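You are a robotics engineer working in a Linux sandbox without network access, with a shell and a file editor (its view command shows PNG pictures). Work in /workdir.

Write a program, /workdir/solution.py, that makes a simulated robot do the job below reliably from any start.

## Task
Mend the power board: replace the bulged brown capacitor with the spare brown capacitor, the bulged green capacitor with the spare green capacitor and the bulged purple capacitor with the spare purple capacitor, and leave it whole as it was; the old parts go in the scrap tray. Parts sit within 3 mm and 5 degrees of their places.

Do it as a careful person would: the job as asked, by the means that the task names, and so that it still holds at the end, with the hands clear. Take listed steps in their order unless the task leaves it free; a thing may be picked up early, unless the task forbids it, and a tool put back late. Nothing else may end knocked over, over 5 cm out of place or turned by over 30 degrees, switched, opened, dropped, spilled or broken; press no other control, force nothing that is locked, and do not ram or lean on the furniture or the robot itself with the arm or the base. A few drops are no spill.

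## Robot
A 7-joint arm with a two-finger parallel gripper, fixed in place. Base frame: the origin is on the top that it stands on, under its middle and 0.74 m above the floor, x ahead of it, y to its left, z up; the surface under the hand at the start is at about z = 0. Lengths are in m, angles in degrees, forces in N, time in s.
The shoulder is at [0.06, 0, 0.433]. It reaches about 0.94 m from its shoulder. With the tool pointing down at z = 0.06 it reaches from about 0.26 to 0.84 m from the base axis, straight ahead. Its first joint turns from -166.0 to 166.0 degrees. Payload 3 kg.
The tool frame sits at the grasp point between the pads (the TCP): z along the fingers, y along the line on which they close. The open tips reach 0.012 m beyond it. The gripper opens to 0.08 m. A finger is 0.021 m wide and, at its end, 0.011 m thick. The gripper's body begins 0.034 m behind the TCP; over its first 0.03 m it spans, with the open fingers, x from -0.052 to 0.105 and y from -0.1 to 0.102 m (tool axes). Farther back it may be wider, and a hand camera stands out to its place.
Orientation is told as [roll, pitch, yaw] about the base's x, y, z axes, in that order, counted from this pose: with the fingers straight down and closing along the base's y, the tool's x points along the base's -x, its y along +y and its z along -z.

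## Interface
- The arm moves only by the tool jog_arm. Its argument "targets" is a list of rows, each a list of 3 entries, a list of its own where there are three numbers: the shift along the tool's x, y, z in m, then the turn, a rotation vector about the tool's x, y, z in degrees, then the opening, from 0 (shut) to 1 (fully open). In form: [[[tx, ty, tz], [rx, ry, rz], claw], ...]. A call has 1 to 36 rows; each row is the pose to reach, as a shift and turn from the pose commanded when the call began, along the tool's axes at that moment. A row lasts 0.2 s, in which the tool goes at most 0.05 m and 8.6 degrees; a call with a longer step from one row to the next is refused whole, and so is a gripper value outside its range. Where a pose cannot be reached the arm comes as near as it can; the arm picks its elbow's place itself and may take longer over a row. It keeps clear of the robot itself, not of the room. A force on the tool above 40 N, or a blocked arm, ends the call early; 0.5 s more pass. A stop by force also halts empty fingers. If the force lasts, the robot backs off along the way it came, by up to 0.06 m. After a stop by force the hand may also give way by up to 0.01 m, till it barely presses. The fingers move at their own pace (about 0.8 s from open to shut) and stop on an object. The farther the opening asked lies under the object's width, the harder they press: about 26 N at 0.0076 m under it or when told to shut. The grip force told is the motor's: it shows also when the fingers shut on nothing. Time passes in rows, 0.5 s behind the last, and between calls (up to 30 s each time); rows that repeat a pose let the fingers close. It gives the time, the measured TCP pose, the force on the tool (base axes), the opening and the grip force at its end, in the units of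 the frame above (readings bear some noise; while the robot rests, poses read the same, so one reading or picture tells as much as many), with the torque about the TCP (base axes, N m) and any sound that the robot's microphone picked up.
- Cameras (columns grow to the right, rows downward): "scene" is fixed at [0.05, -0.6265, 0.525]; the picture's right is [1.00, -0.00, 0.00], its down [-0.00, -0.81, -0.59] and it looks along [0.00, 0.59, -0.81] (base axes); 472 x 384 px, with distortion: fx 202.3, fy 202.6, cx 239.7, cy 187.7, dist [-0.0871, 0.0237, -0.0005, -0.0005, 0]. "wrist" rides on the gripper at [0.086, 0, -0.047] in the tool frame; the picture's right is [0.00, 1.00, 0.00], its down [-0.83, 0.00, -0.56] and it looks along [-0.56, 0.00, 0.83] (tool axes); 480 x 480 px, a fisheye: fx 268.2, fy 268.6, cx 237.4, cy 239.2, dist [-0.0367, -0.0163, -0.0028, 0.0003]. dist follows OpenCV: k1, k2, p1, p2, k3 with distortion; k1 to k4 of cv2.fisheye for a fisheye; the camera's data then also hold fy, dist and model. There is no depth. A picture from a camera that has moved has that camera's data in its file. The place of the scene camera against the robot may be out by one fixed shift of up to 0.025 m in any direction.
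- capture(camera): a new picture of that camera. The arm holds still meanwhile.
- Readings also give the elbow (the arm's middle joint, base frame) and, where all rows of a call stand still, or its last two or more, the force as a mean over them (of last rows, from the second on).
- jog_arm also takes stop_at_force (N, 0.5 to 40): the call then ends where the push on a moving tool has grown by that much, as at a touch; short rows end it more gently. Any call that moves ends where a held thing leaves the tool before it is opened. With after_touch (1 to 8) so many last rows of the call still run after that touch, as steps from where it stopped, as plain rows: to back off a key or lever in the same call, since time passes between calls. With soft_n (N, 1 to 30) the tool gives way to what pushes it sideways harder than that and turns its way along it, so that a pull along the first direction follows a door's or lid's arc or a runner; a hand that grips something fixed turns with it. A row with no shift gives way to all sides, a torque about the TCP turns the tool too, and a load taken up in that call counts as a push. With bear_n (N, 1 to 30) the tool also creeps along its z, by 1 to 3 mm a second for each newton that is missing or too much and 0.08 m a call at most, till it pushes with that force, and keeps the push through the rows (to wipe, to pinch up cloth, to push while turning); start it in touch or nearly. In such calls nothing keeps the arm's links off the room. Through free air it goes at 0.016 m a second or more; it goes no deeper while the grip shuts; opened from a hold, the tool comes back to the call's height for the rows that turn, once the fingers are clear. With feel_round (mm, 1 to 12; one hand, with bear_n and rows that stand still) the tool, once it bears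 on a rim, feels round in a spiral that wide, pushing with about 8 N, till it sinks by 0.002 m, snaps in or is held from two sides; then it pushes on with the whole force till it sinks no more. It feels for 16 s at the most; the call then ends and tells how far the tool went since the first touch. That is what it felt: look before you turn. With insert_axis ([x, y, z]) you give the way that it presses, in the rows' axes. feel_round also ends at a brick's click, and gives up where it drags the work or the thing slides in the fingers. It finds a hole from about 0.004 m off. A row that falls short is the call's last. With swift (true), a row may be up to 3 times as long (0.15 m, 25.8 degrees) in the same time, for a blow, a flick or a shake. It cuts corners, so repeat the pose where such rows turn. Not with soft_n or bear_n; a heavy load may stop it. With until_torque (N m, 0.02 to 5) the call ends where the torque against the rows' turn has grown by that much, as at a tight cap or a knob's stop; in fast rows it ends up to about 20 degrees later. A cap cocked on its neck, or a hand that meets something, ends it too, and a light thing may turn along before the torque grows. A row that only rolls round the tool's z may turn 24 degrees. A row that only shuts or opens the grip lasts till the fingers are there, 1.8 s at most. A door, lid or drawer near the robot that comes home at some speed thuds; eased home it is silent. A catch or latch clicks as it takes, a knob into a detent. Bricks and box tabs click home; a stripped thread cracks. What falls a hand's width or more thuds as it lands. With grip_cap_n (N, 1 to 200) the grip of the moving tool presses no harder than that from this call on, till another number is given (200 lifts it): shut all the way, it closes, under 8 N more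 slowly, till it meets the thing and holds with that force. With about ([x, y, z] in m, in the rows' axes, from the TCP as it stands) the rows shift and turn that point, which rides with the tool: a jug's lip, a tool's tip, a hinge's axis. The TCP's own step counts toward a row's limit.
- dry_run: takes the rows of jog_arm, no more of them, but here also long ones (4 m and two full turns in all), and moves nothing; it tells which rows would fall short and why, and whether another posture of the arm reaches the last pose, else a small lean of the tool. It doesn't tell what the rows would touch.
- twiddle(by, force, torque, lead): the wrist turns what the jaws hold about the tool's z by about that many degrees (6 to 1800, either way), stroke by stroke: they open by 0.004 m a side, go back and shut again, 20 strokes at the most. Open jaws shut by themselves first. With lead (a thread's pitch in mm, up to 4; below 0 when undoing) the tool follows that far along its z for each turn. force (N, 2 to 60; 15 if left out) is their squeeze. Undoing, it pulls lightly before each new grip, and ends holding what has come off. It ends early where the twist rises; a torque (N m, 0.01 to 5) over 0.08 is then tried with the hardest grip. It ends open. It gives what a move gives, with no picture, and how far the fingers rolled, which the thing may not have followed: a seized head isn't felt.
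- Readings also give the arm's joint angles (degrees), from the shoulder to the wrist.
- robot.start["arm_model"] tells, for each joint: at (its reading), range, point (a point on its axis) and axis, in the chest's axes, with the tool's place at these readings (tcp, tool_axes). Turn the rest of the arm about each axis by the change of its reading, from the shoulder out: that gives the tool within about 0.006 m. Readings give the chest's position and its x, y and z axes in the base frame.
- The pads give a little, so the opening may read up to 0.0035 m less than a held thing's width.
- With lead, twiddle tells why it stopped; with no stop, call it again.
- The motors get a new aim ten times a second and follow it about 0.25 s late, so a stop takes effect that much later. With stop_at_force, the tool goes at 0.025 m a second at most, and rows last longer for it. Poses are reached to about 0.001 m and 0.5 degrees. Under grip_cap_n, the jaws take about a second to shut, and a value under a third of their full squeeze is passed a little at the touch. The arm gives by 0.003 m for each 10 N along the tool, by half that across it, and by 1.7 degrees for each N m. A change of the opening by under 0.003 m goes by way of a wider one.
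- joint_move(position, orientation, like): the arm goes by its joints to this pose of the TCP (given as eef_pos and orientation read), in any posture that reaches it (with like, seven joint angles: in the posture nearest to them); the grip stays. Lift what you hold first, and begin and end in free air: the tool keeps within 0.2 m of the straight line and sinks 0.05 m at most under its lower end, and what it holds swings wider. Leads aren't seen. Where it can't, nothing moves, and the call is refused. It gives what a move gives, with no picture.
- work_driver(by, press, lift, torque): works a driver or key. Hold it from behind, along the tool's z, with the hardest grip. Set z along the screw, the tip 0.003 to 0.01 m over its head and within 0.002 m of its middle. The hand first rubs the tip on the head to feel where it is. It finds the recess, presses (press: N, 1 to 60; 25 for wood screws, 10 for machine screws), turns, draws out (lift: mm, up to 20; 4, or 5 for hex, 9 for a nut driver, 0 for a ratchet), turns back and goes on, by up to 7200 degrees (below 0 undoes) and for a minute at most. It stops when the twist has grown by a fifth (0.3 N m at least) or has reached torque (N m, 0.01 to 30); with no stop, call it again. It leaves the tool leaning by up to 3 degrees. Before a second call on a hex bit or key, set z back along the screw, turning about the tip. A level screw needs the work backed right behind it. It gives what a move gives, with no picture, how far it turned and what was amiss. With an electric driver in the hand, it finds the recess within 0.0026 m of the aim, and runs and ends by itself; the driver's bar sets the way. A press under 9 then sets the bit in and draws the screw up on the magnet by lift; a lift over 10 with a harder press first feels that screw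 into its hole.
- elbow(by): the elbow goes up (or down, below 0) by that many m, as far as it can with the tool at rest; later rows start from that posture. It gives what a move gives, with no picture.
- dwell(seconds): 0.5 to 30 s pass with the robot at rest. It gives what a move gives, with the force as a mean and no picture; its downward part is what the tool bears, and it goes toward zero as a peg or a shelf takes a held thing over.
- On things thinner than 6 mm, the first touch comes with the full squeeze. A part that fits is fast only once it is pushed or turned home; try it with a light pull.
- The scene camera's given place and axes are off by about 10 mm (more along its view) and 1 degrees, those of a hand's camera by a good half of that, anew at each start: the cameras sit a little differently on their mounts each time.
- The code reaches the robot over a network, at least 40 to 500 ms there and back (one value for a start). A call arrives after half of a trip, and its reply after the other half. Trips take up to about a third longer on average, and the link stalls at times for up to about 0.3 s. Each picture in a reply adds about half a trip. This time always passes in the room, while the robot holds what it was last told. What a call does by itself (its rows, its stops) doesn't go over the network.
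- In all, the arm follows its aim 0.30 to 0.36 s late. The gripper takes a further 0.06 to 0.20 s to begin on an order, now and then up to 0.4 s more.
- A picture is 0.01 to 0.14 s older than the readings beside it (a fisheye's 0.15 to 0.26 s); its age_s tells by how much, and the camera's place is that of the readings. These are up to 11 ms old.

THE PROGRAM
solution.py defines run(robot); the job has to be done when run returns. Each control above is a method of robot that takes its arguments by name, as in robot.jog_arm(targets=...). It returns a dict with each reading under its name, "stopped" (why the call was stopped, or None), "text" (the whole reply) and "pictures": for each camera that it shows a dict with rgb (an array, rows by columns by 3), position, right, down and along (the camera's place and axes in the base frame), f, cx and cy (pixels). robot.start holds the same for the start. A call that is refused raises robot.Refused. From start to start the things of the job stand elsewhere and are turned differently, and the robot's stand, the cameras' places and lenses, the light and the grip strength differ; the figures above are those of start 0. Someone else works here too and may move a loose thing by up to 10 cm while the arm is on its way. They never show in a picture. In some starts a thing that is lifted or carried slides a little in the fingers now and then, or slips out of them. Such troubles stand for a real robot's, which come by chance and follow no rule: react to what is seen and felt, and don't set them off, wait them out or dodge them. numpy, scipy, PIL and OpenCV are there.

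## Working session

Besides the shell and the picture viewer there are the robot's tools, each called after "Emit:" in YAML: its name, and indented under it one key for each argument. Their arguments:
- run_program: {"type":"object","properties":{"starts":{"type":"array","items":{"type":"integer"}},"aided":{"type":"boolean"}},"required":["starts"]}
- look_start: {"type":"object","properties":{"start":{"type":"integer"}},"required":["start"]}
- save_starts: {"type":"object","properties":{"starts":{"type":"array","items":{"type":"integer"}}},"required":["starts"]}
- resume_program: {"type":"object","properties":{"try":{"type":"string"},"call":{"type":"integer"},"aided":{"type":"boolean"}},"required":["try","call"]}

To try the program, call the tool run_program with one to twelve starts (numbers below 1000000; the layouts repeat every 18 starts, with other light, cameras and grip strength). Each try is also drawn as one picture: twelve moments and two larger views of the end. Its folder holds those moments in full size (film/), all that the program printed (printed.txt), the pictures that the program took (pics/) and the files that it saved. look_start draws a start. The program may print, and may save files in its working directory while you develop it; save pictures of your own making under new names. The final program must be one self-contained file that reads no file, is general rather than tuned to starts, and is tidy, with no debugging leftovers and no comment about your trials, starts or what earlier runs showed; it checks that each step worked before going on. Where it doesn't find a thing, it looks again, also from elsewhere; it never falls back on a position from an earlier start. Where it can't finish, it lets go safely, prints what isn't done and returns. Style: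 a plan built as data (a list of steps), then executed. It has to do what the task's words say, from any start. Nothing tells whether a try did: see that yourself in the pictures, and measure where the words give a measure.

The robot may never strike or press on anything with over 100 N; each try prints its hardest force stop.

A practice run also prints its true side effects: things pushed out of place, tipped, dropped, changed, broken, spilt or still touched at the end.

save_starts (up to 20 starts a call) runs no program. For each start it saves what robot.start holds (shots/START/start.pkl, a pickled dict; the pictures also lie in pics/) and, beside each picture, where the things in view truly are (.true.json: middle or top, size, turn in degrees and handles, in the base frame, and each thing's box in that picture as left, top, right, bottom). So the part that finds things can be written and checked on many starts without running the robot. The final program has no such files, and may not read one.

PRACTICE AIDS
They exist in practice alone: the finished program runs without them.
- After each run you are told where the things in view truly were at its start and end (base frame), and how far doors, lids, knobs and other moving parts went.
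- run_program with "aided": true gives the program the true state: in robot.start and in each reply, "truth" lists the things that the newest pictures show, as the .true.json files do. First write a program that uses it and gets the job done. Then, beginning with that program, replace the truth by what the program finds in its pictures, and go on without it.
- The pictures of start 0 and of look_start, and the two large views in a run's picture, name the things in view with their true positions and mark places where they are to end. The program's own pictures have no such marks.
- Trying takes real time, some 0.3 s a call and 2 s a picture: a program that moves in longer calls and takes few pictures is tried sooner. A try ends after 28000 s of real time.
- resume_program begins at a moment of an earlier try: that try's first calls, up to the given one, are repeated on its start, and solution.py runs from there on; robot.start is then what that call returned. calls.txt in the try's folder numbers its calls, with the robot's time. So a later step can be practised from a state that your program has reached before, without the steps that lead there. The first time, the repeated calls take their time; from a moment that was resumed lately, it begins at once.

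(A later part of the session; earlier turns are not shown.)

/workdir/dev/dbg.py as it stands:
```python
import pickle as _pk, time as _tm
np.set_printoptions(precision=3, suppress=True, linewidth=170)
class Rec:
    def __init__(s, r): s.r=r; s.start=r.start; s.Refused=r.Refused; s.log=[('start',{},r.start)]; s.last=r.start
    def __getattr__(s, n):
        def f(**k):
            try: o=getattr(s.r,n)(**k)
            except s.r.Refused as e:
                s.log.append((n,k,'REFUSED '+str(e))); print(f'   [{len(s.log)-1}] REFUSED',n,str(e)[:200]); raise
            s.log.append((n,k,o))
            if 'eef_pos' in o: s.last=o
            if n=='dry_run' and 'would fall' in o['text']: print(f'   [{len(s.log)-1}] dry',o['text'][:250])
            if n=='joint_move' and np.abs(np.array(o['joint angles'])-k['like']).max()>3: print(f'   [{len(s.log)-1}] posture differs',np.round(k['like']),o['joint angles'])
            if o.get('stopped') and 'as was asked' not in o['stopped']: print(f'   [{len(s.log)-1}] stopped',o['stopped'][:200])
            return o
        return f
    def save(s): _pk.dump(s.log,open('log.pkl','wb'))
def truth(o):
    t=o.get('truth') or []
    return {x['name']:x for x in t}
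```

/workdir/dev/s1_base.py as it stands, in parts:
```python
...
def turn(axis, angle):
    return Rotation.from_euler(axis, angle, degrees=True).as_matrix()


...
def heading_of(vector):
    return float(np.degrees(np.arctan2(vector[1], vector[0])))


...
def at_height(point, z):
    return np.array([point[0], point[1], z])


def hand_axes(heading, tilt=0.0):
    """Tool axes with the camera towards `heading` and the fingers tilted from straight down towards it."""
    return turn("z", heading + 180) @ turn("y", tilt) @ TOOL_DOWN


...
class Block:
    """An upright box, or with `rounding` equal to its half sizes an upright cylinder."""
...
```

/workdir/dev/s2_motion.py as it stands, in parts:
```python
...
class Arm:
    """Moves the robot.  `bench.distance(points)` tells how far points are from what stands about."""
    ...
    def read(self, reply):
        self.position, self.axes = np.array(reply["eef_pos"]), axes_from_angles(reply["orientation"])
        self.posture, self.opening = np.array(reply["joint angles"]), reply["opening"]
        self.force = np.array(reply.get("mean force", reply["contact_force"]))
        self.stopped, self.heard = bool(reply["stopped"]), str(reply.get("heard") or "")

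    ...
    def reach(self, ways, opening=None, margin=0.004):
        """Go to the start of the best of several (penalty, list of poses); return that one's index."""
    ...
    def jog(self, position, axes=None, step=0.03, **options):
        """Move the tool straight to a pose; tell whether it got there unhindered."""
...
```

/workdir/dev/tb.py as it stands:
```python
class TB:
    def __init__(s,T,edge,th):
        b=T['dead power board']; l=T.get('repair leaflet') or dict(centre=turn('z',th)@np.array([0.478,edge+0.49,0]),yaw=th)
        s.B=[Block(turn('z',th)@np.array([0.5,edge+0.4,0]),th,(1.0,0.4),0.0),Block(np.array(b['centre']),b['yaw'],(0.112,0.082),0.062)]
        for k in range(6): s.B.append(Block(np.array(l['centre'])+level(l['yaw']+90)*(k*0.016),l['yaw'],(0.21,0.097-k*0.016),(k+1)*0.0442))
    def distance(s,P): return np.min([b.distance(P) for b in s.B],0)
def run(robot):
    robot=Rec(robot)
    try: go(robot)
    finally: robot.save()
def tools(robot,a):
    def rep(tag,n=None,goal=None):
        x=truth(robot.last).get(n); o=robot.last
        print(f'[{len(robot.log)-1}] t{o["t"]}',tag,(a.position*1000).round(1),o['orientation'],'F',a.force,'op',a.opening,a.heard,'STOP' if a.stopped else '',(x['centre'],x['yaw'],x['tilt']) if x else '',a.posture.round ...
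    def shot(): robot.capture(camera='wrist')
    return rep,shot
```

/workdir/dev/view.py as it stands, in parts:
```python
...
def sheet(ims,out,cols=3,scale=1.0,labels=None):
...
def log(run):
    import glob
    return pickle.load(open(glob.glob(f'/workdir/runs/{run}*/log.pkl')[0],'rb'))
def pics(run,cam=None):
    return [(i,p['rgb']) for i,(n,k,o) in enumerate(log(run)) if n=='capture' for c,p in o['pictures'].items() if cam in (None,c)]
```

View /workdir/v/a.png

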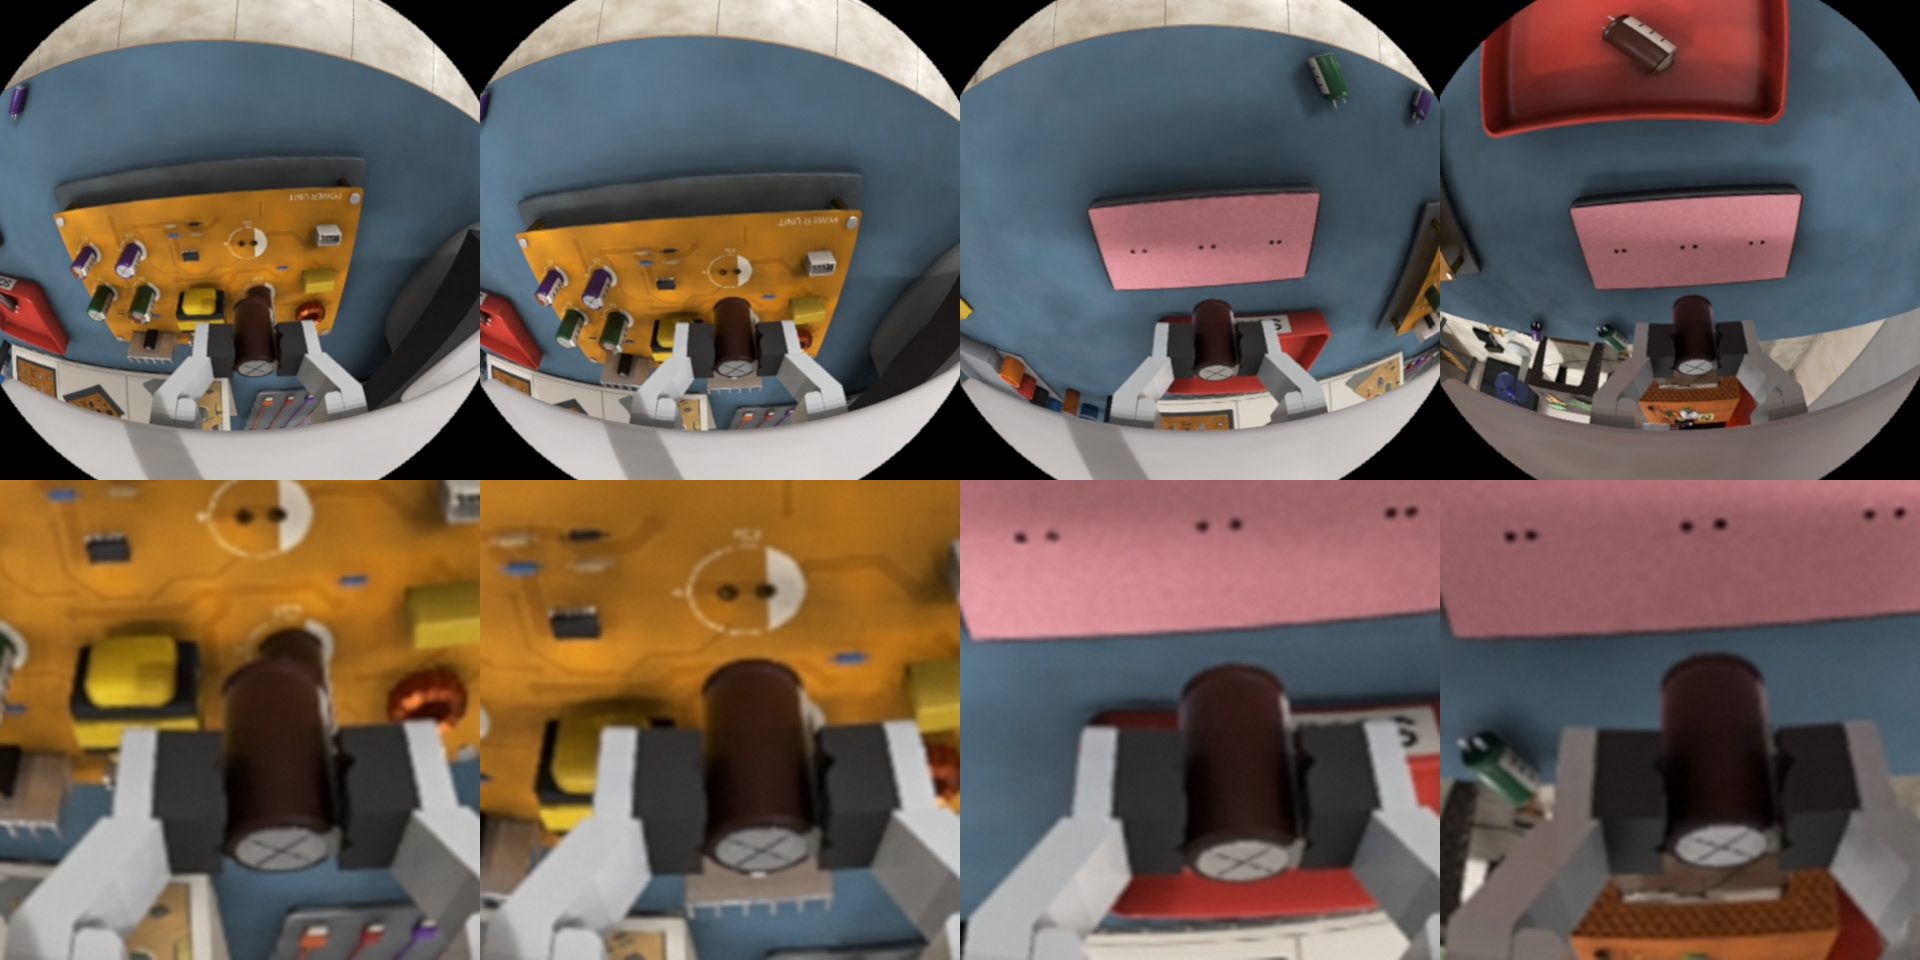

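```bash
cd /workdir/dev; cat > e13.py <<'E'
CAMP=np.array([0.0857,0,-0.047]); CAMA=np.array([-0.5625,0,0.8268])
def view(target,dist,h,tilt):
    R=hand_axes(h,tilt); return np.array(target)-R@(CAMP+CAMA*dist),R
class Roof:
    def distance(s,P): return P[...,2]-0.28
def go(robot):
    T=truth(robot.start); a=Arm(robot,Roof()); rep,shot0=tools(robot,a)
    def shot(name):
        o=robot.capture(camera='wrist'); T.update(truth(o)); robot.log[-1][1]['name']=name
    def look(name,t,d,hs,tilt):
        try: a.reach([(0,[view(t,d,h,tilt)]) for h in hs]); shot(name)
        except Setback: print('cannot',name,t,d,hs,tilt)
    a.jaws=0.08; a.jog(at_height(a.position,max(0.36,a.position[2])))
    b=np.array(T['dead power board']['centre']); th=45*round((heading_of(b)-8)/45) if 'scrap' not in T else 45*round((heading_of(T['scrap']['top'])-10)/45)
    for x,y in ((0.48,0.03),(0.3,0.0),(0.68,-0.03),(0.45,0.42)):
        t=turn('z',th)@np.array([x,y,0]); look('survey',t,0.45,heading_of(t)+np.array([180,135,225,90,270]),28)
    ly=(turn('z',-th)@T['repair leaflet']['centre'])[1]
    a.bench=TB(T,-0.3,th); a.bench.B.append(Block(turn('z',th)@np.array([0.9,ly+0.1,0]),th,(0.2,0.2),0.14))
    b=at_height(b,0.03); by=T['dead power board']['yaw']
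    for d,h,tilt in ((0.25,180,34),(0.2,270,15),(0.19,90,20),(0.2,0,0),(0.17,200,10)): look('board',b,d,by+h+np.array([0,-20,20]),tilt)
    for c in ('brown','green','purple'):
        s=T[f'spare {c} capacitor']; look(c,s['centre'],0.16,np.arange(0,360,45),34); look(c,s['centre'],0.14,heading_of(a.axes[:,0])+np.array([90,-90,60,-60]),5)
    look('foam',T['spares tray']['centre'],0.2,np.arange(0,360,45),25)
    look('tray',T['scrap tray']['centre'],0.22,np.arange(0,360,45),25)
    robot.log.append(('T',dict(th=th),T))
E
cat s1_base.py s2_motion.py dbg.py tb.py e13.py | sed "s/print(f'   \[{len(s.log)-1}\] posture differs'.*/pass/" > ../solution.py
```

```text
(no output)
```

Emit:
run_program:
  starts: [0,1]
  aided: true

```text
start 0: the program ran to its end; ended at 67 s after 39 calls; force stops 0; side effects: none; picture: runs/018_start0/film.png
truly, at the start (base frame, m): dead power board middle [0.132, -0.31, 0.031], turned -88.0 degrees; spare brown capacitor middle [-0.025, -0.457, 0.009], turned 95.0 degrees; spare green capacitor middle [0.081, -0.522, 0.008], turned -114.0 degrees; spare purple capacitor middle [0.057, -0.653, 0.006], turned 5.0 degrees; bulged brown capacitor middle [0.095, -0.282, 0.045], turned -88.0 degrees; bulged green capacitor middle [0.136, -0.356, 0.041], turned -88.0 degrees; bulged purple capacitor middle [0.099, -0.392, 0.039], turned -88.0 degrees; scrap top [0.168, -0.542, 0.004], turned -92.0 degrees; repair leaflet middle [0.417, -0.479, 0.133], turned -80.0 degrees; orange plug middle [0.328, -0.216, 0.009], turned -90.0 degrees; red plug middle [0.328, -0.181, 0.009], turned -90.0 degrees; orange lead middle [0.441, -0.216, 0.006]; red lead middle [0.441, -0.181, 0.006]; purple plug middle [0.328,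 -0.146, 0.009], turned -90.0 degrees; purple lead middle [0.441, -0.146, 0.006]; pink plug middle [0.328, -0.111, 0.009], turned -90.0 degrees
truly, at the end (base frame, m): dead power board middle [0.132, -0.31, 0.031], turned -88.0 degrees; spare brown capacitor middle [-0.025, -0.457, 0.009], turned 95.0 degrees; spare green capacitor middle [0.081, -0.522, 0.008], turned -114.0 degrees; spare purple capacitor middle [0.057, -0.653, 0.006], turned 5.0 degrees; bulged brown capacitor middle [0.095, -0.282, 0.045], turned -88.0 degrees; bulged green capacitor middle [0.136, -0.356, 0.041], turned -88.0 degrees; bulged purple capacitor middle [0.099, -0.392, 0.039], turned -88.0 degrees; scrap top [0.168, -0.542, 0.004], turned -92.0 degrees; scrap tray middle [0.168, -0.542, 0.014], turned -92.0 degrees; spares tray middle [-0.028, -0.593, 0.007], turned -105.0 degrees; dust blower middle [0.313, -0.735, 0.059], turned 90.0 degrees; repair leaflet middle [0.417, -0.479, 0.133], turned -80.0 degrees; dusting brush middle [0.383, -0.73, 0.065], turned 90.0 degrees; swab tube middle [0.313, -0.805, 0.047], turned -90.0 degrees; screen spray middle [0.383, -0.8, 0.062], turned -90.0 degrees; orange plug middle [0.328, -0.216, 0.009], turned -90.0 degrees

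start 1: the program ran to its end; ended at 86 s after 43 calls; force stops 0; side effects: none; picture: runs/018_start1/film.png
truly, at the start (base frame, m): dead power board middle [0.276, 0.129, 0.031], turned 22.0 degrees; spare brown capacitor middle [0.607, 0.282, 0.009], turned -49.0 degrees; spare green capacitor middle [0.524, 0.257, 0.008], turned 29.0 degrees; spare purple capacitor middle [0.587, 0.34, 0.006], turned -93.0 degrees; bulged brown capacitor middle [0.262, 0.084, 0.045], turned 22.0 degrees; bulged green capacitor middle [0.318, 0.148, 0.041], turned 22.0 degrees; bulged purple capacitor middle [0.364, 0.125, 0.039], turned 22.0 degrees; scrap top [0.418, 0.41, 0.004], turned 36.0 degrees; repair leaflet middle [0.169, 0.516, 0.133], turned 40.0 degrees; dusting brush middle [0.351, 0.681, 0.065], turned -135.0 degrees; dust blower middle [0.404, 0.635, 0.059], turned -135.0 degrees; scrap tray middle [0.418, 0.41, 0.014], turned 36.0 degrees; orange plug middle [0.027, 0.279, 0.009], turned 45.0 degrees; screen spray middle [0.401, 0.73, 0.062], turned 45.0 degrees; swab tube middle [0.454, 0.684, 0.047], turned 45.0 degrees; red plug middle [0.002, 0.254, 0.009], turned 45.0 degrees
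truly, at the end (base frame, m): dead power board middle [0.276, 0.129, 0.031], turned 22.0 degrees; spare brown capacitor middle [0.607, 0.282, 0.009], turned -49.0 degrees; spare green capacitor middle [0.524, 0.257, 0.008], turned 29.0 degrees; spare purple capacitor middle [0.587, 0.34, 0.006], turned -93.0 degrees; bulged brown capacitor middle [0.262, 0.084, 0.045], turned 22.0 degrees; bulged green capacitor middle [0.318, 0.148, 0.041], turned 22.0 degrees; bulged purple capacitor middle [0.364, 0.125, 0.039], turned 22.0 degrees; scrap top [0.418, 0.41, 0.004], turned 36.0 degrees; scrap tray middle [0.418, 0.41, 0.014], turned 36.0 degrees; spares tray middle [0.469, 0.283, 0.007], turned 47.0 degrees; dust blower middle [0.404, 0.635, 0.059], turned -135.0 degrees; repair leaflet middle [0.169, 0.516, 0.133], turned 40.0 degrees; swab tube middle [0.454, 0.684, 0.047], turned 45.0 degrees; dusting brush middle [0.351, 0.681, 0.065], turned -135.0 degrees; screen spray middle [0.401, 0.73, 0.062], turned 45.0 degrees; yellow screen cloth middle [0.741, 0.601, 0.019]
   [9] stopped the arm was blocked (hand on something outside); the commanded pose is now the measured one
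cannot survey [0.021 0.615 0.   ] 0.45 [268.025 223.025 313.025 178.025 358.025] 28
```

```bash
cd /workdir/dev; python3 - <<'E'
from view import *
P=pics('018_start0')
sheet([p for i,p in P],'../v/a.png',cols=5,scale=0.8,labels=[i for i,p in P])
L=log('018_start1'); print([ (n,k,o['eef_pos'],o['contact_force']) for n,k,o in L[8:10] if n!='capture'])
E
sed -i 's/,(0.45,0.42))/,(0.5,0.17))/' e13.py; cat s1_base.py s2_motion.py dbg.py tb.py e13.py | sed "s/print(f'   \[{len(s.log)-1}\] posture differs'.*/pass/" > ../solution.py
```

```text
[('joint_move', {'position': [0.01643711665563583, 0.6153475922798812, 0.3656122209341505], 'like': [101.10409399683394, 19.220798538128285, 0.21144270292485506, 103.31071743239242, -29.735653163686766, 67.44005747973877, -62.66157015362771], 'orientation': [-5.16244579055272e-15, 28.0, 178.02506598911805]}, [0.1815, 0.6088, 0.364], [-0.4, 0.4, 0.0])]
```

View /workdir/v/a.png

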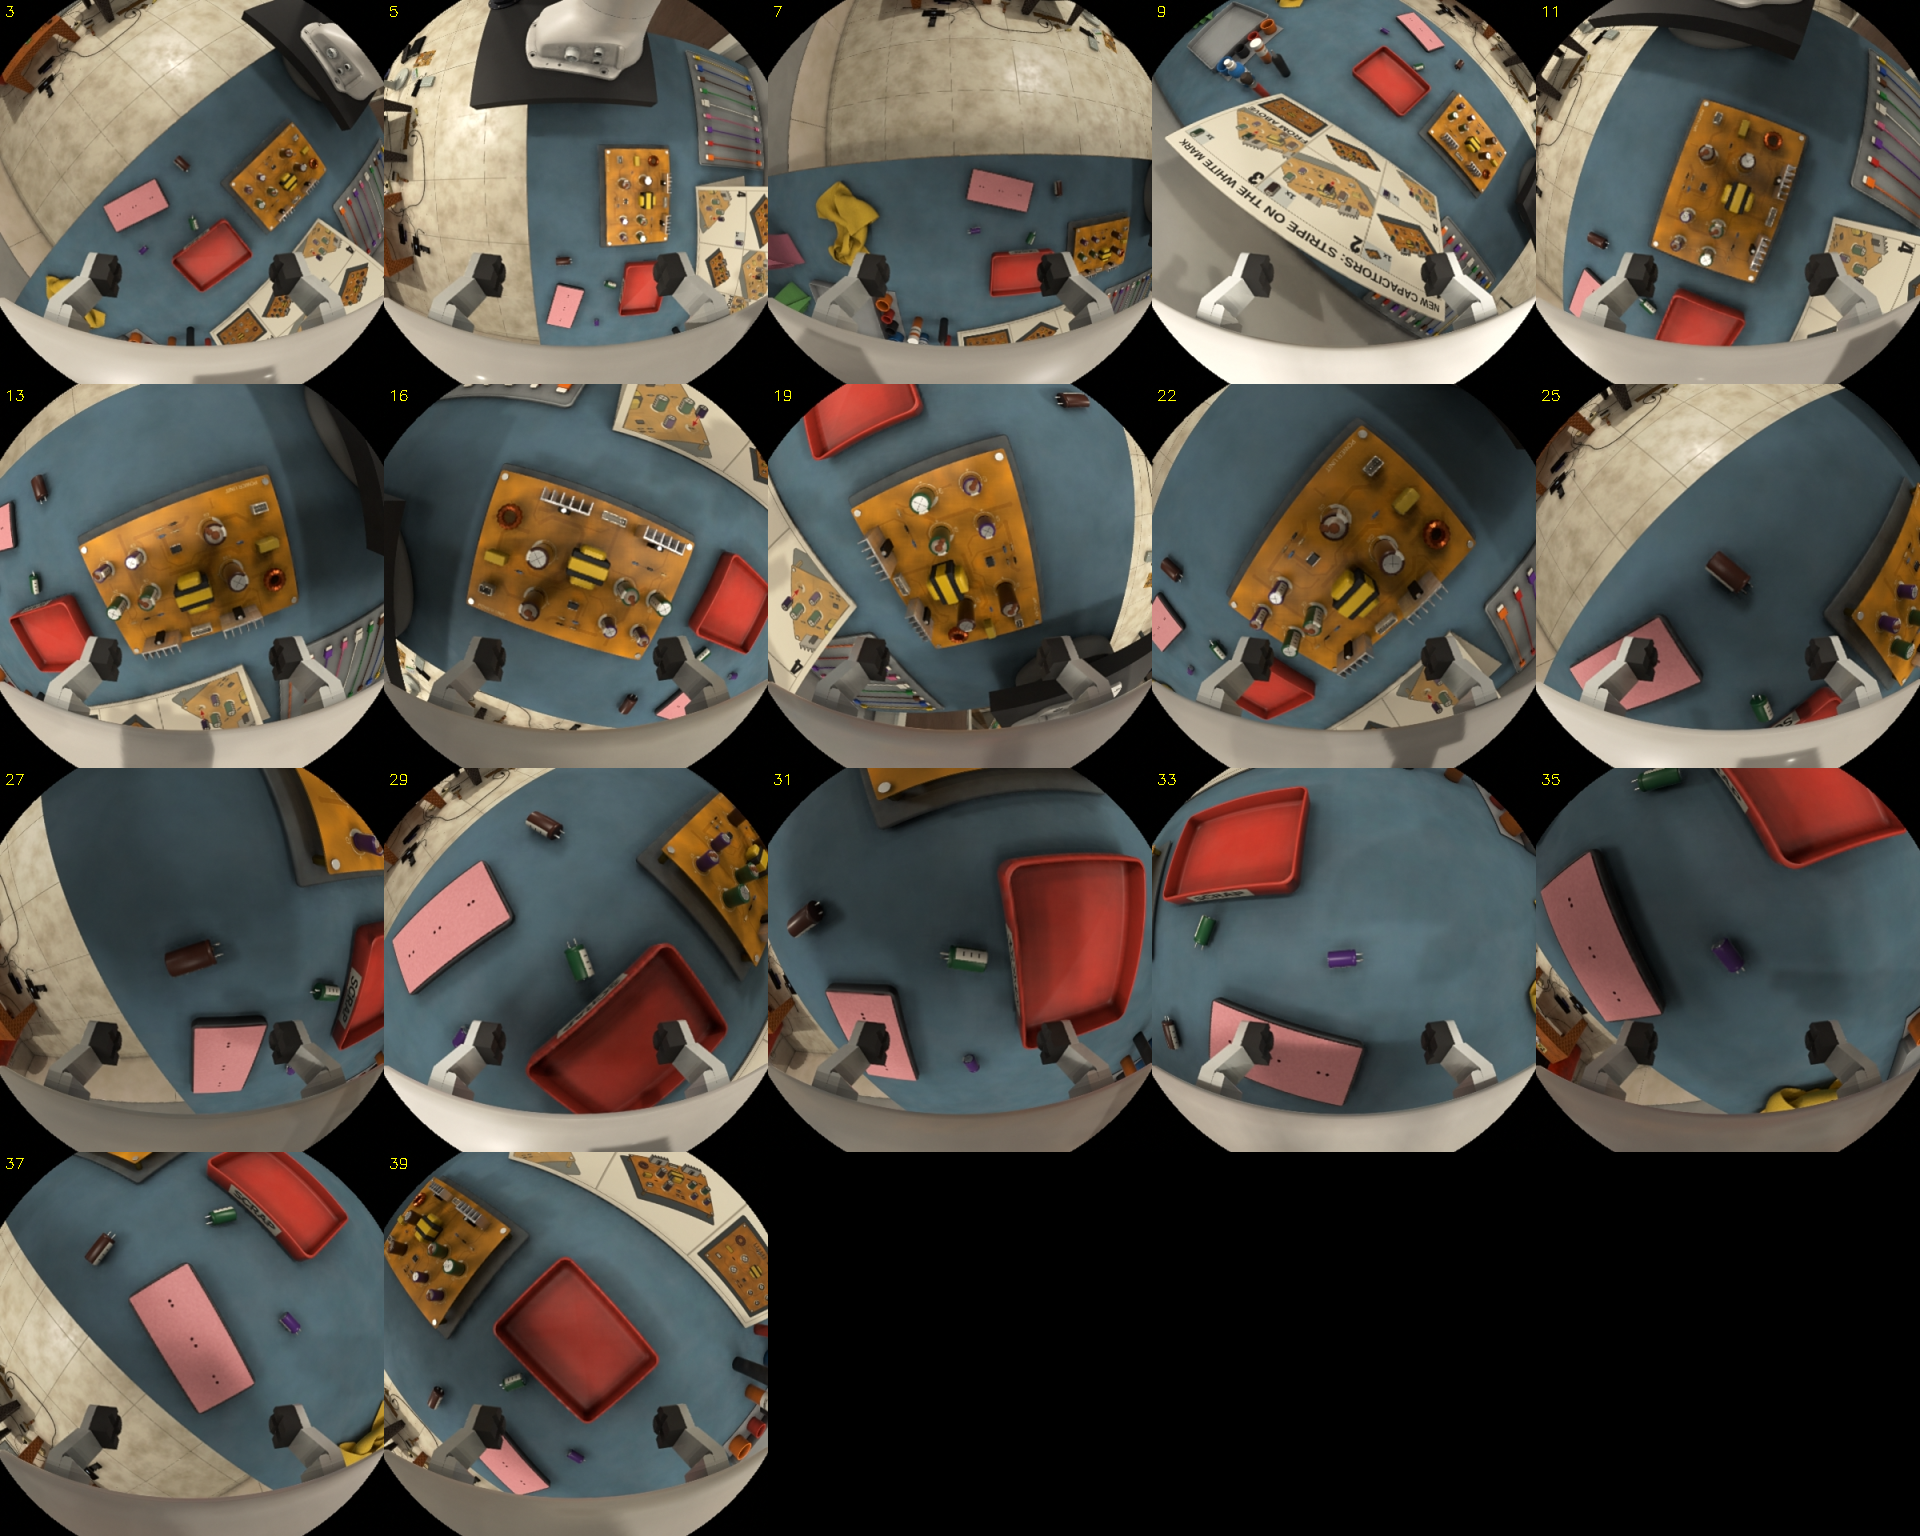

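```bash
cd /workdir/dev; python3 - <<'E'
s=open('e13.py').read()
s=s.replace("    for x,y in ((0.48","    a.jog(turn('z',th)@np.array([0.52,0.0,0.36]))\n    for x,y in ((0.48")
open('e13.py','w').write(s)
E
cat s1_base.py s2_motion.py dbg.py tb.py e13.py | sed "s/print(f'   \[{len(s.log)-1}\] posture differs'.*/pass/" > ../solution.py
```

```text
(no output)
```

Emit:
run_program:
  starts: [2,3,4,5,6,7,8,9]
  aided: true

```text
start 2: the program ran to its end; ended at 76 s after 47 calls; force stops 0; side effects: none; picture: runs/019_start2/film.png
truly, at the start (base frame, m): dead power board middle [0.304, -0.003, 0.031], turned -19.0 degrees; spare brown capacitor middle [0.698, -0.089, 0.009], turned 180.0 degrees; spare green capacitor middle [0.484, -0.149, 0.023], turned -55.0 degrees; spare purple capacitor middle [0.632, -0.053, 0.006], turned -173.0 degrees; bulged brown capacitor middle [0.264, -0.028, 0.045], turned -19.0 degrees; bulged green capacitor middle [0.349, -0.016, 0.041], turned -19.0 degrees; bulged purple capacitor middle [0.368, -0.063, 0.039], turned -19.0 degrees; scrap top [0.57, 0.069, 0.004], turned -24.0 degrees; repair leaflet middle [0.472, 0.301, 0.133], turned -5.0 degrees; scrap tray middle [0.57, 0.069, 0.014], turned -24.0 degrees; dust blower middle [0.735, 0.213, 0.059], turned 180.0 degrees; dusting brush middle [0.73, 0.283, 0.065], turned 180.0 degrees; spares tray middle [0.552, -0.136, 0.007], turned 6.0 degrees; swab tube middle [0.805, 0.213, 0.047], turned 0.0 degrees; orange plug middle [0.216, 0.228, 0.009], turned 0.0 degrees
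truly, at the end (base frame, m): dead power board middle [0.304, -0.003, 0.031], turned -19.0 degrees; spare brown capacitor middle [0.698, -0.089, 0.009], turned 180.0 degrees; spare green capacitor middle [0.484, -0.149, 0.023], turned -55.0 degrees; spare purple capacitor middle [0.632, -0.053, 0.006], turned -173.0 degrees; bulged brown capacitor middle [0.264, -0.028, 0.045], turned -19.0 degrees; bulged green capacitor middle [0.349, -0.016, 0.041], turned -19.0 degrees; bulged purple capacitor middle [0.368, -0.063, 0.039], turned -19.0 degrees; scrap top [0.57, 0.069, 0.004], turned -24.0 degrees; scrap tray middle [0.57, 0.069, 0.014], turned -24.0 degrees; spares tray middle [0.552, -0.136, 0.007], turned 6.0 degrees; dust blower middle [0.735, 0.213, 0.059], turned 180.0 degrees; repair leaflet middle [0.472, 0.301, 0.133], turned -5.0 degrees; dusting brush middle [0.73, 0.283, 0.065], turned 180.0 degrees; swab tube middle [0.805, 0.213, 0.047], turned 0.0 degrees; screen spray middle [0.8, 0.283, 0.062], turned 0.0 degrees; yellow screen cloth middle [0.949, -0.049, 0.019]

start 3: the program ran to its end; ended at 70 s after 43 calls; force stops 0; side effects: none; picture: runs/019_start3/film.png
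truly, at the start (base frame, m): dead power board middle [0.233, -0.183, 0.031], turned -46.0 degrees; spare brown capacitor middle [0.2, -0.361, 0.009], turned -30.0 degrees; spare green capacitor middle [0.034, -0.301, 0.008], turned 129.0 degrees; spare purple capacitor middle [0.276, -0.518, 0.006], turned 17.0 degrees; bulged brown capacitor middle [0.186, -0.186, 0.045], turned -46.0 degrees; bulged green capacitor middle [0.267, -0.215, 0.041], turned -46.0 degrees; bulged purple capacitor middle [0.263, -0.265, 0.039], turned -46.0 degrees; scrap top [0.417, -0.323, 0.004], turned -49.0 degrees; spares tray middle [0.339, -0.46, 0.007], turned -48.0 degrees; scrap tray middle [0.417, -0.323, 0.014], turned -49.0 degrees; dust blower middle [0.635, -0.334, 0.059], turned 135.0 degrees; repair leaflet middle [0.505, -0.105, 0.133], turned -49.0 degrees
truly, at the end (base frame, m): dead power board middle [0.233, -0.183, 0.031], turned -46.0 degrees; spare brown capacitor middle [0.2, -0.361, 0.009], turned -30.0 degrees; spare green capacitor middle [0.034, -0.301, 0.008], turned 129.0 degrees; spare purple capacitor middle [0.276, -0.518, 0.006], turned 17.0 degrees; bulged brown capacitor middle [0.186, -0.186, 0.045], turned -46.0 degrees; bulged green capacitor middle [0.267, -0.215, 0.041], turned -46.0 degrees; bulged purple capacitor middle [0.263, -0.265, 0.039], turned -46.0 degrees; scrap top [0.417, -0.323, 0.004], turned -49.0 degrees; scrap tray middle [0.417, -0.323, 0.014], turned -49.0 degrees; dust blower middle [0.635, -0.334, 0.059], turned 135.0 degrees; spares tray middle [0.339, -0.46, 0.007], turned -48.0 degrees; repair leaflet middle [0.505, -0.105, 0.133], turned -49.0 degrees; swab tube middle [0.684, -0.383, 0.047], turned -45.0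 degrees; screen spray middle [0.73, -0.33, 0.062], turned -45.0 degrees; yellow screen cloth middle [0.601, -0.671, 0.019]; orange plug middle [0.279, 0.044, 0.009], turned -45.0 degrees

start 4: the program ran to its end; ended at 88 s after 50 calls; force stops 0; side effects: none; picture: runs/019_start4/film.png
truly, at the start (base frame, m): dead power board middle [0.304, -0.046, 0.031], turned 8.0 degrees; spare brown capacitor middle [0.464, 0.087, 0.009], turned -92.0 degrees; spare green capacitor middle [0.538, -0.181, 0.008], turned -151.0 degrees; spare purple capacitor middle [0.458, -0.186, 0.006], turned 157.0 degrees; bulged brown capacitor middle [0.279, -0.085, 0.045], turned 8.0 degrees; bulged green capacitor middle [0.349, -0.038, 0.041], turned 8.0 degrees; bulged purple capacitor middle [0.388, -0.071, 0.039], turned 8.0 degrees; scrap top [0.569, 0.054, 0.004], turned -1.0 degrees; repair leaflet middle [0.478, 0.262, 0.133], turned 8.0 degrees; scrap tray middle [0.569, 0.054, 0.014], turned -1.0 degrees; dust blower middle [0.735, 0.213, 0.059], turned 180.0 degrees; dusting brush middle [0.73, 0.283, 0.065], turned 180.0 degrees; spares tray middle [0.603, -0.078, 0.007], turned 4.0 degrees; swab tube middle [0.805, 0.213, 0.047], turned 0.0 degrees; screen spray middle [0.8, 0.283, 0.062], turned 0.0 degrees; orange plug middle [0.216, 0.228, 0.009], turned 0.0 degrees
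truly, at the end (base frame, m): dead power board middle [0.304, -0.046, 0.031], turned 8.0 degrees; spare brown capacitor middle [0.464, 0.087, 0.009], turned -92.0 degrees; spare green capacitor middle [0.538, -0.181, 0.008], turned -151.0 degrees; spare purple capacitor middle [0.458, -0.186, 0.006], turned 157.0 degrees; bulged brown capacitor middle [0.279, -0.085, 0.045], turned 8.0 degrees; bulged green capacitor middle [0.349, -0.038, 0.041], turned 8.0 degrees; bulged purple capacitor middle [0.388, -0.071, 0.039], turned 8.0 degrees; scrap top [0.569, 0.054, 0.004], turned -1.0 degrees; scrap tray middle [0.569, 0.054, 0.014], turned -1.0 degrees; spares tray middle [0.603, -0.078, 0.007], turned 4.0 degrees; repair leaflet middle [0.478, 0.262, 0.133], turned 8.0 degrees; dust blower middle [0.735, 0.213, 0.059], turned 180.0 degrees; dusting brush middle [0.73, 0.283, 0.065], turned 180.0 degrees; swab tube middle [0.805, 0.213, 0.047], turned 0.0 degrees; screen spray middle [0.8, 0.283, 0.062], turned 0.0 degrees; yellow screen cloth middle [0.949, -0.049, 0.019]

start 5: the program ran to its end; ended at 81 s after 44 calls; force stops 0; side effects: none; picture: runs/019_start5/film.png
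truly, at the start (base frame, m): dead power board middle [0.297, 0.108, 0.031], turned -24.0 degrees; spare brown capacitor middle [0.459, -0.021, 0.009], turned -19.0 degrees; spare green capacitor middle [0.724, 0.064, 0.008], turned 37.0 degrees; spare purple capacitor middle [0.422, -0.048, 0.006], turned -91.0 degrees; bulged brown capacitor middle [0.255, 0.087, 0.045], turned -24.0 degrees; bulged green capacitor middle [0.34, 0.091, 0.041], turned -24.0 degrees; bulged purple capacitor middle [0.356, 0.043, 0.039], turned -24.0 degrees; scrap top [0.589, 0.175, 0.004], turned -9.0 degrees; spares tray middle [0.562, 0.011, 0.007], turned 5.0 degrees
truly, at the end (base frame, m): dead power board middle [0.297, 0.108, 0.031], turned -24.0 degrees; spare brown capacitor middle [0.459, -0.021, 0.009], turned -19.0 degrees; spare green capacitor middle [0.724, 0.064, 0.008], turned 37.0 degrees; spare purple capacitor middle [0.422, -0.048, 0.006], turned -91.0 degrees; bulged brown capacitor middle [0.255, 0.087, 0.045], turned -24.0 degrees; bulged green capacitor middle [0.34, 0.091, 0.041], turned -24.0 degrees; bulged purple capacitor middle [0.356, 0.043, 0.039], turned -24.0 degrees; scrap top [0.589, 0.175, 0.004], turned -9.0 degrees; scrap tray middle [0.589, 0.175, 0.014], turned -9.0 degrees; spares tray middle [0.562, 0.011, 0.007], turned 5.0 degrees; dust blower middle [0.735, 0.313, 0.059], turned 180.0 degrees; repair leaflet middle [0.476, 0.38, 0.133], turned 5.0 degrees; dusting brush middle [0.73, 0.383, 0.065], turned 180.0 degrees; swab tube middle [0.805, 0.313, 0.047], turned 0.0 degrees; screen spray middle [0.8, 0.383, 0.062], turned 0.0 degrees; yellow screen cloth middle [0.949, 0.051, 0.019]

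start 6: the program ran to its end; ended at 73 s after 43 calls; force stops 0; side effects: none; picture: runs/019_start6/film.png
truly, at the start (base frame, m): dead power board middle [0.328, 0.121, 0.031], turned -22.0 degrees; spare brown capacitor middle [0.579, 0.069, 0.009], turned -22.0 degrees; spare green capacitor middle [0.619, -0.068, 0.008], turned 172.0 degrees; spare purple capacitor middle [0.391, -0.032, 0.006], turned -15.0 degrees; bulged brown capacitor middle [0.287, 0.099, 0.045], turned -22.0 degrees; bulged green capacitor middle [0.371, 0.106, 0.041], turned -22.0 degrees; bulged purple capacitor middle [0.389, 0.058, 0.039], turned -22.0 degrees; scrap top [0.599, 0.162, 0.004], turned 2.0 degrees; scrap tray middle [0.599, 0.162, 0.014], turned 2.0 degrees; repair leaflet middle [0.483, 0.385, 0.133], turned 4.0 degrees; spares tray middle [0.555, 0.003, 0.007], turned 0.0 degrees; dust blower middle [0.735, 0.313, 0.059], turned 180.0 degrees
truly, at the end (base frame, m): dead power board middle [0.328, 0.121, 0.031], turned -22.0 degrees; spare brown capacitor middle [0.579, 0.069, 0.009], turned -22.0 degrees; spare green capacitor middle [0.619, -0.068, 0.008], turned 172.0 degrees; spare purple capacitor middle [0.453, -0.09, 0.007], turned 116.0 degrees; bulged brown capacitor middle [0.287, 0.099, 0.045], turned -22.0 degrees; bulged green capacitor middle [0.371, 0.106, 0.041], turned -22.0 degrees; bulged purple capacitor middle [0.389, 0.058, 0.039], turned -22.0 degrees; scrap top [0.599, 0.162, 0.004], turned 2.0 degrees; scrap tray middle [0.599, 0.162, 0.014], turned 2.0 degrees; spares tray middle [0.555, 0.003, 0.007], turned 0.0 degrees; dust blower middle [0.735, 0.313, 0.059], turned 180.0 degrees; swab tube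 middle [0.805, 0.313, 0.047], turned 0.0 degrees; repair leaflet middle [0.483, 0.385, 0.133], turned 4.0 degrees; dusting brush middle [0.73, 0.383, 0.065], turned 180.0 degrees; screen spray middle [0.8, 0.383, 0.062], turned 0.0 degrees; yellow screen cloth middle [0.949, 0.051, 0.019]

start 7: the program ran to its end; ended at 73 s after 46 calls; force stops 0; side effects: none; picture: runs/019_start7/film.png
truly, at the start (base frame, m): dead power board middle [0.298, 0.02, 0.031], turned -13.0 degrees; spare brown capacitor middle [0.697, -0.048, 0.009], turned -95.0 degrees; spare green capacitor middle [0.68, -0.182, 0.008], turned -118.0 degrees; spare purple capacitor middle [0.778, -0.008, 0.007], turned -16.0 degrees; bulged brown capacitor middle [0.26, -0.008, 0.045], turned -13.0 degrees; bulged green capacitor middle [0.343, 0.012, 0.041], turned -13.0 degrees; bulged purple capacitor middle [0.368, -0.033, 0.039], turned -13.0 degrees; scrap top [0.526, 0.048, 0.004], turned 13.0 degrees; repair leaflet middle [0.472, 0.282, 0.133], turned 6.0 degrees; scrap tray middle [0.526, 0.048, 0.014], turned 13.0 degrees; dusting brush middle [0.73, 0.283, 0.065], turned 180.0 degrees; dust blower middle [0.735, 0.213, 0.059], turned -180.0 degrees; orange plug middle [0.216, 0.228, 0.009], turned 0.0 degrees; red plug middle [0.181, 0.228, 0.009], turned 0.0 degrees; orange lead middle [0.216, 0.341, 0.006]; red lead middle [0.181, 0.341, 0.006]
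truly, at the end (base frame, m): dead power board middle [0.298, 0.02, 0.031], turned -13.0 degrees; spare brown capacitor middle [0.697, -0.048, 0.009], turned -95.0 degrees; spare green capacitor middle [0.68, -0.182, 0.008], turned -118.0 degrees; spare purple capacitor middle [0.778, -0.008, 0.007], turned -16.0 degrees; bulged brown capacitor middle [0.26, -0.008, 0.045], turned -13.0 degrees; bulged green capacitor middle [0.343, 0.012, 0.041], turned -13.0 degrees; bulged purple capacitor middle [0.368, -0.033, 0.039], turned -13.0 degrees; scrap top [0.526, 0.048, 0.004], turned 13.0 degrees; scrap tray middle [0.526, 0.048, 0.014], turned 13.0 degrees; spares tray middle [0.525, -0.096, 0.007], turned -2.0 degrees; repair leaflet middle [0.472, 0.282, 0.133], turned 6.0 degrees; dust blower middle [0.735, 0.213, 0.059], turned -180.0 degrees; dusting brush middle [0.73, 0.283, 0.065], turned 180.0 degrees; swab tube middle [0.805, 0.213, 0.047], turned 0.0 degrees; screen spray middle [0.8, 0.283, 0.062], turned 0.0 degrees; orange plug middle [0.216, 0.228, 0.009], turned 0.0 degrees

start 8: the program ran to its end; ended at 80 s after 45 calls; force stops 0; side effects: none; picture: runs/019_start8/film.png
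truly, at the start (base frame, m): dead power board middle [0.31, 0.024, 0.031], turned 34.0 degrees; spare brown capacitor middle [0.586, -0.118, 0.009], turned -59.0 degrees; spare green capacitor middle [0.531, -0.127, 0.008], turned -117.0 degrees; spare purple capacitor middle [0.709, -0.033, 0.007], turned 149.0 degrees; bulged brown capacitor middle [0.305, -0.022, 0.045], turned 34.0 degrees; bulged green capacitor middle [0.348, 0.051, 0.041], turned 34.0 degrees; bulged purple capacitor middle [0.397, 0.038, 0.039], turned 34.0 degrees; scrap top [0.569, 0.096, 0.004], turned 7.0 degrees; spares tray middle [0.574, -0.042, 0.007], turned 4.0 degrees; scrap tray middle [0.569, 0.096, 0.014], turned 7.0 degrees
truly, at the end (base frame, m): dead power board middle [0.31, 0.024, 0.031], turned 34.0 degrees; spare brown capacitor middle [0.586, -0.118, 0.009], turned -59.0 degrees; spare green capacitor middle [0.531, -0.127, 0.008], turned -117.0 degrees; spare purple capacitor middle [0.709, -0.033, 0.007], turned 149.0 degrees; bulged brown capacitor middle [0.305, -0.022, 0.045], turned 34.0 degrees; bulged green capacitor middle [0.348, 0.051, 0.041], turned 34.0 degrees; bulged purple capacitor middle [0.397, 0.038, 0.039], turned 34.0 degrees; scrap top [0.569, 0.096, 0.004], turned 7.0 degrees; scrap tray middle [0.569, 0.096, 0.014], turned 7.0 degrees; spares tray middle [0.574, -0.042, 0.007], turned 4.0 degrees; dust blower middle [0.735, 0.263, 0.059], turned 180.0 degrees; repair leaflet middle [0.472, 0.327, 0.133], turned -4.0 degrees; yellow screen cloth middle [0.949, 0.001, 0.019]; orange plug middle [0.216, 0.278, 0.009], turned 0.0 degrees; screen caddy middle [0.992, 0.268, 0.02], turned 0.0 degrees

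start 9: the program ran to its end; ended at 75 s after 41 calls; force stops 0; side effects: none; picture: runs/019_start9/film.png
truly, at the start (base frame, m): dead power board middle [0.3, 0.088, 0.031], turned -4.0 degrees; spare brown capacitor middle [0.506, 0.004, 0.009], turned -36.0 degrees; spare green capacitor middle [0.576, 0.04, 0.023], turned -70.0 degrees; spare purple capacitor middle [0.457, -0.018, 0.006], turned -90.0 degrees; bulged brown capacitor middle [0.268, 0.054, 0.045], turned -4.0 degrees; bulged green capacitor middle [0.346, 0.086, 0.041], turned -4.0 degrees; bulged purple capacitor middle [0.377, 0.046, 0.039], turned -4.0 degrees; scrap top [0.525, 0.175, 0.004], turned 0.0 degrees; spares tray middle [0.607, 0.006, 0.007], turned 2.0 degrees
truly, at the end (base frame, m): dead power board middle [0.3, 0.088, 0.031], turned -4.0 degrees; spare brown capacitor middle [0.506, 0.004, 0.009], turned -36.0 degrees; spare green capacitor middle [0.576, 0.04, 0.023], turned -70.0 degrees; spare purple capacitor middle [0.457, -0.018, 0.006], turned -90.0 degrees; bulged brown capacitor middle [0.268, 0.054, 0.045], turned -4.0 degrees; bulged green capacitor middle [0.346, 0.086, 0.041], turned -4.0 degrees; bulged purple capacitor middle [0.377, 0.046, 0.039], turned -4.0 degrees; scrap top [0.525, 0.175, 0.004], turned 0.0 degrees; scrap tray middle [0.525, 0.175, 0.014], turned 0.0 degrees; repair leaflet middle [0.481, 0.37, 0.133], turned -5.0 degrees; spares tray middle [0.607, 0.006, 0.007], turned 2.0 degrees; dust blower middle [0.735, 0.313, 0.059], turned 180.0 degrees; dusting brush middle [0.73, 0.383, 0.065], turned 180.0 degrees; swab tube middle [0.805, 0.313, 0.047], turned 0.0 degrees; screen spray middle [0.8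, 0.383, 0.062], turned 0.0 degrees; orange plug middle [0.216, 0.328, 0.009], turned 0.0 degrees
```

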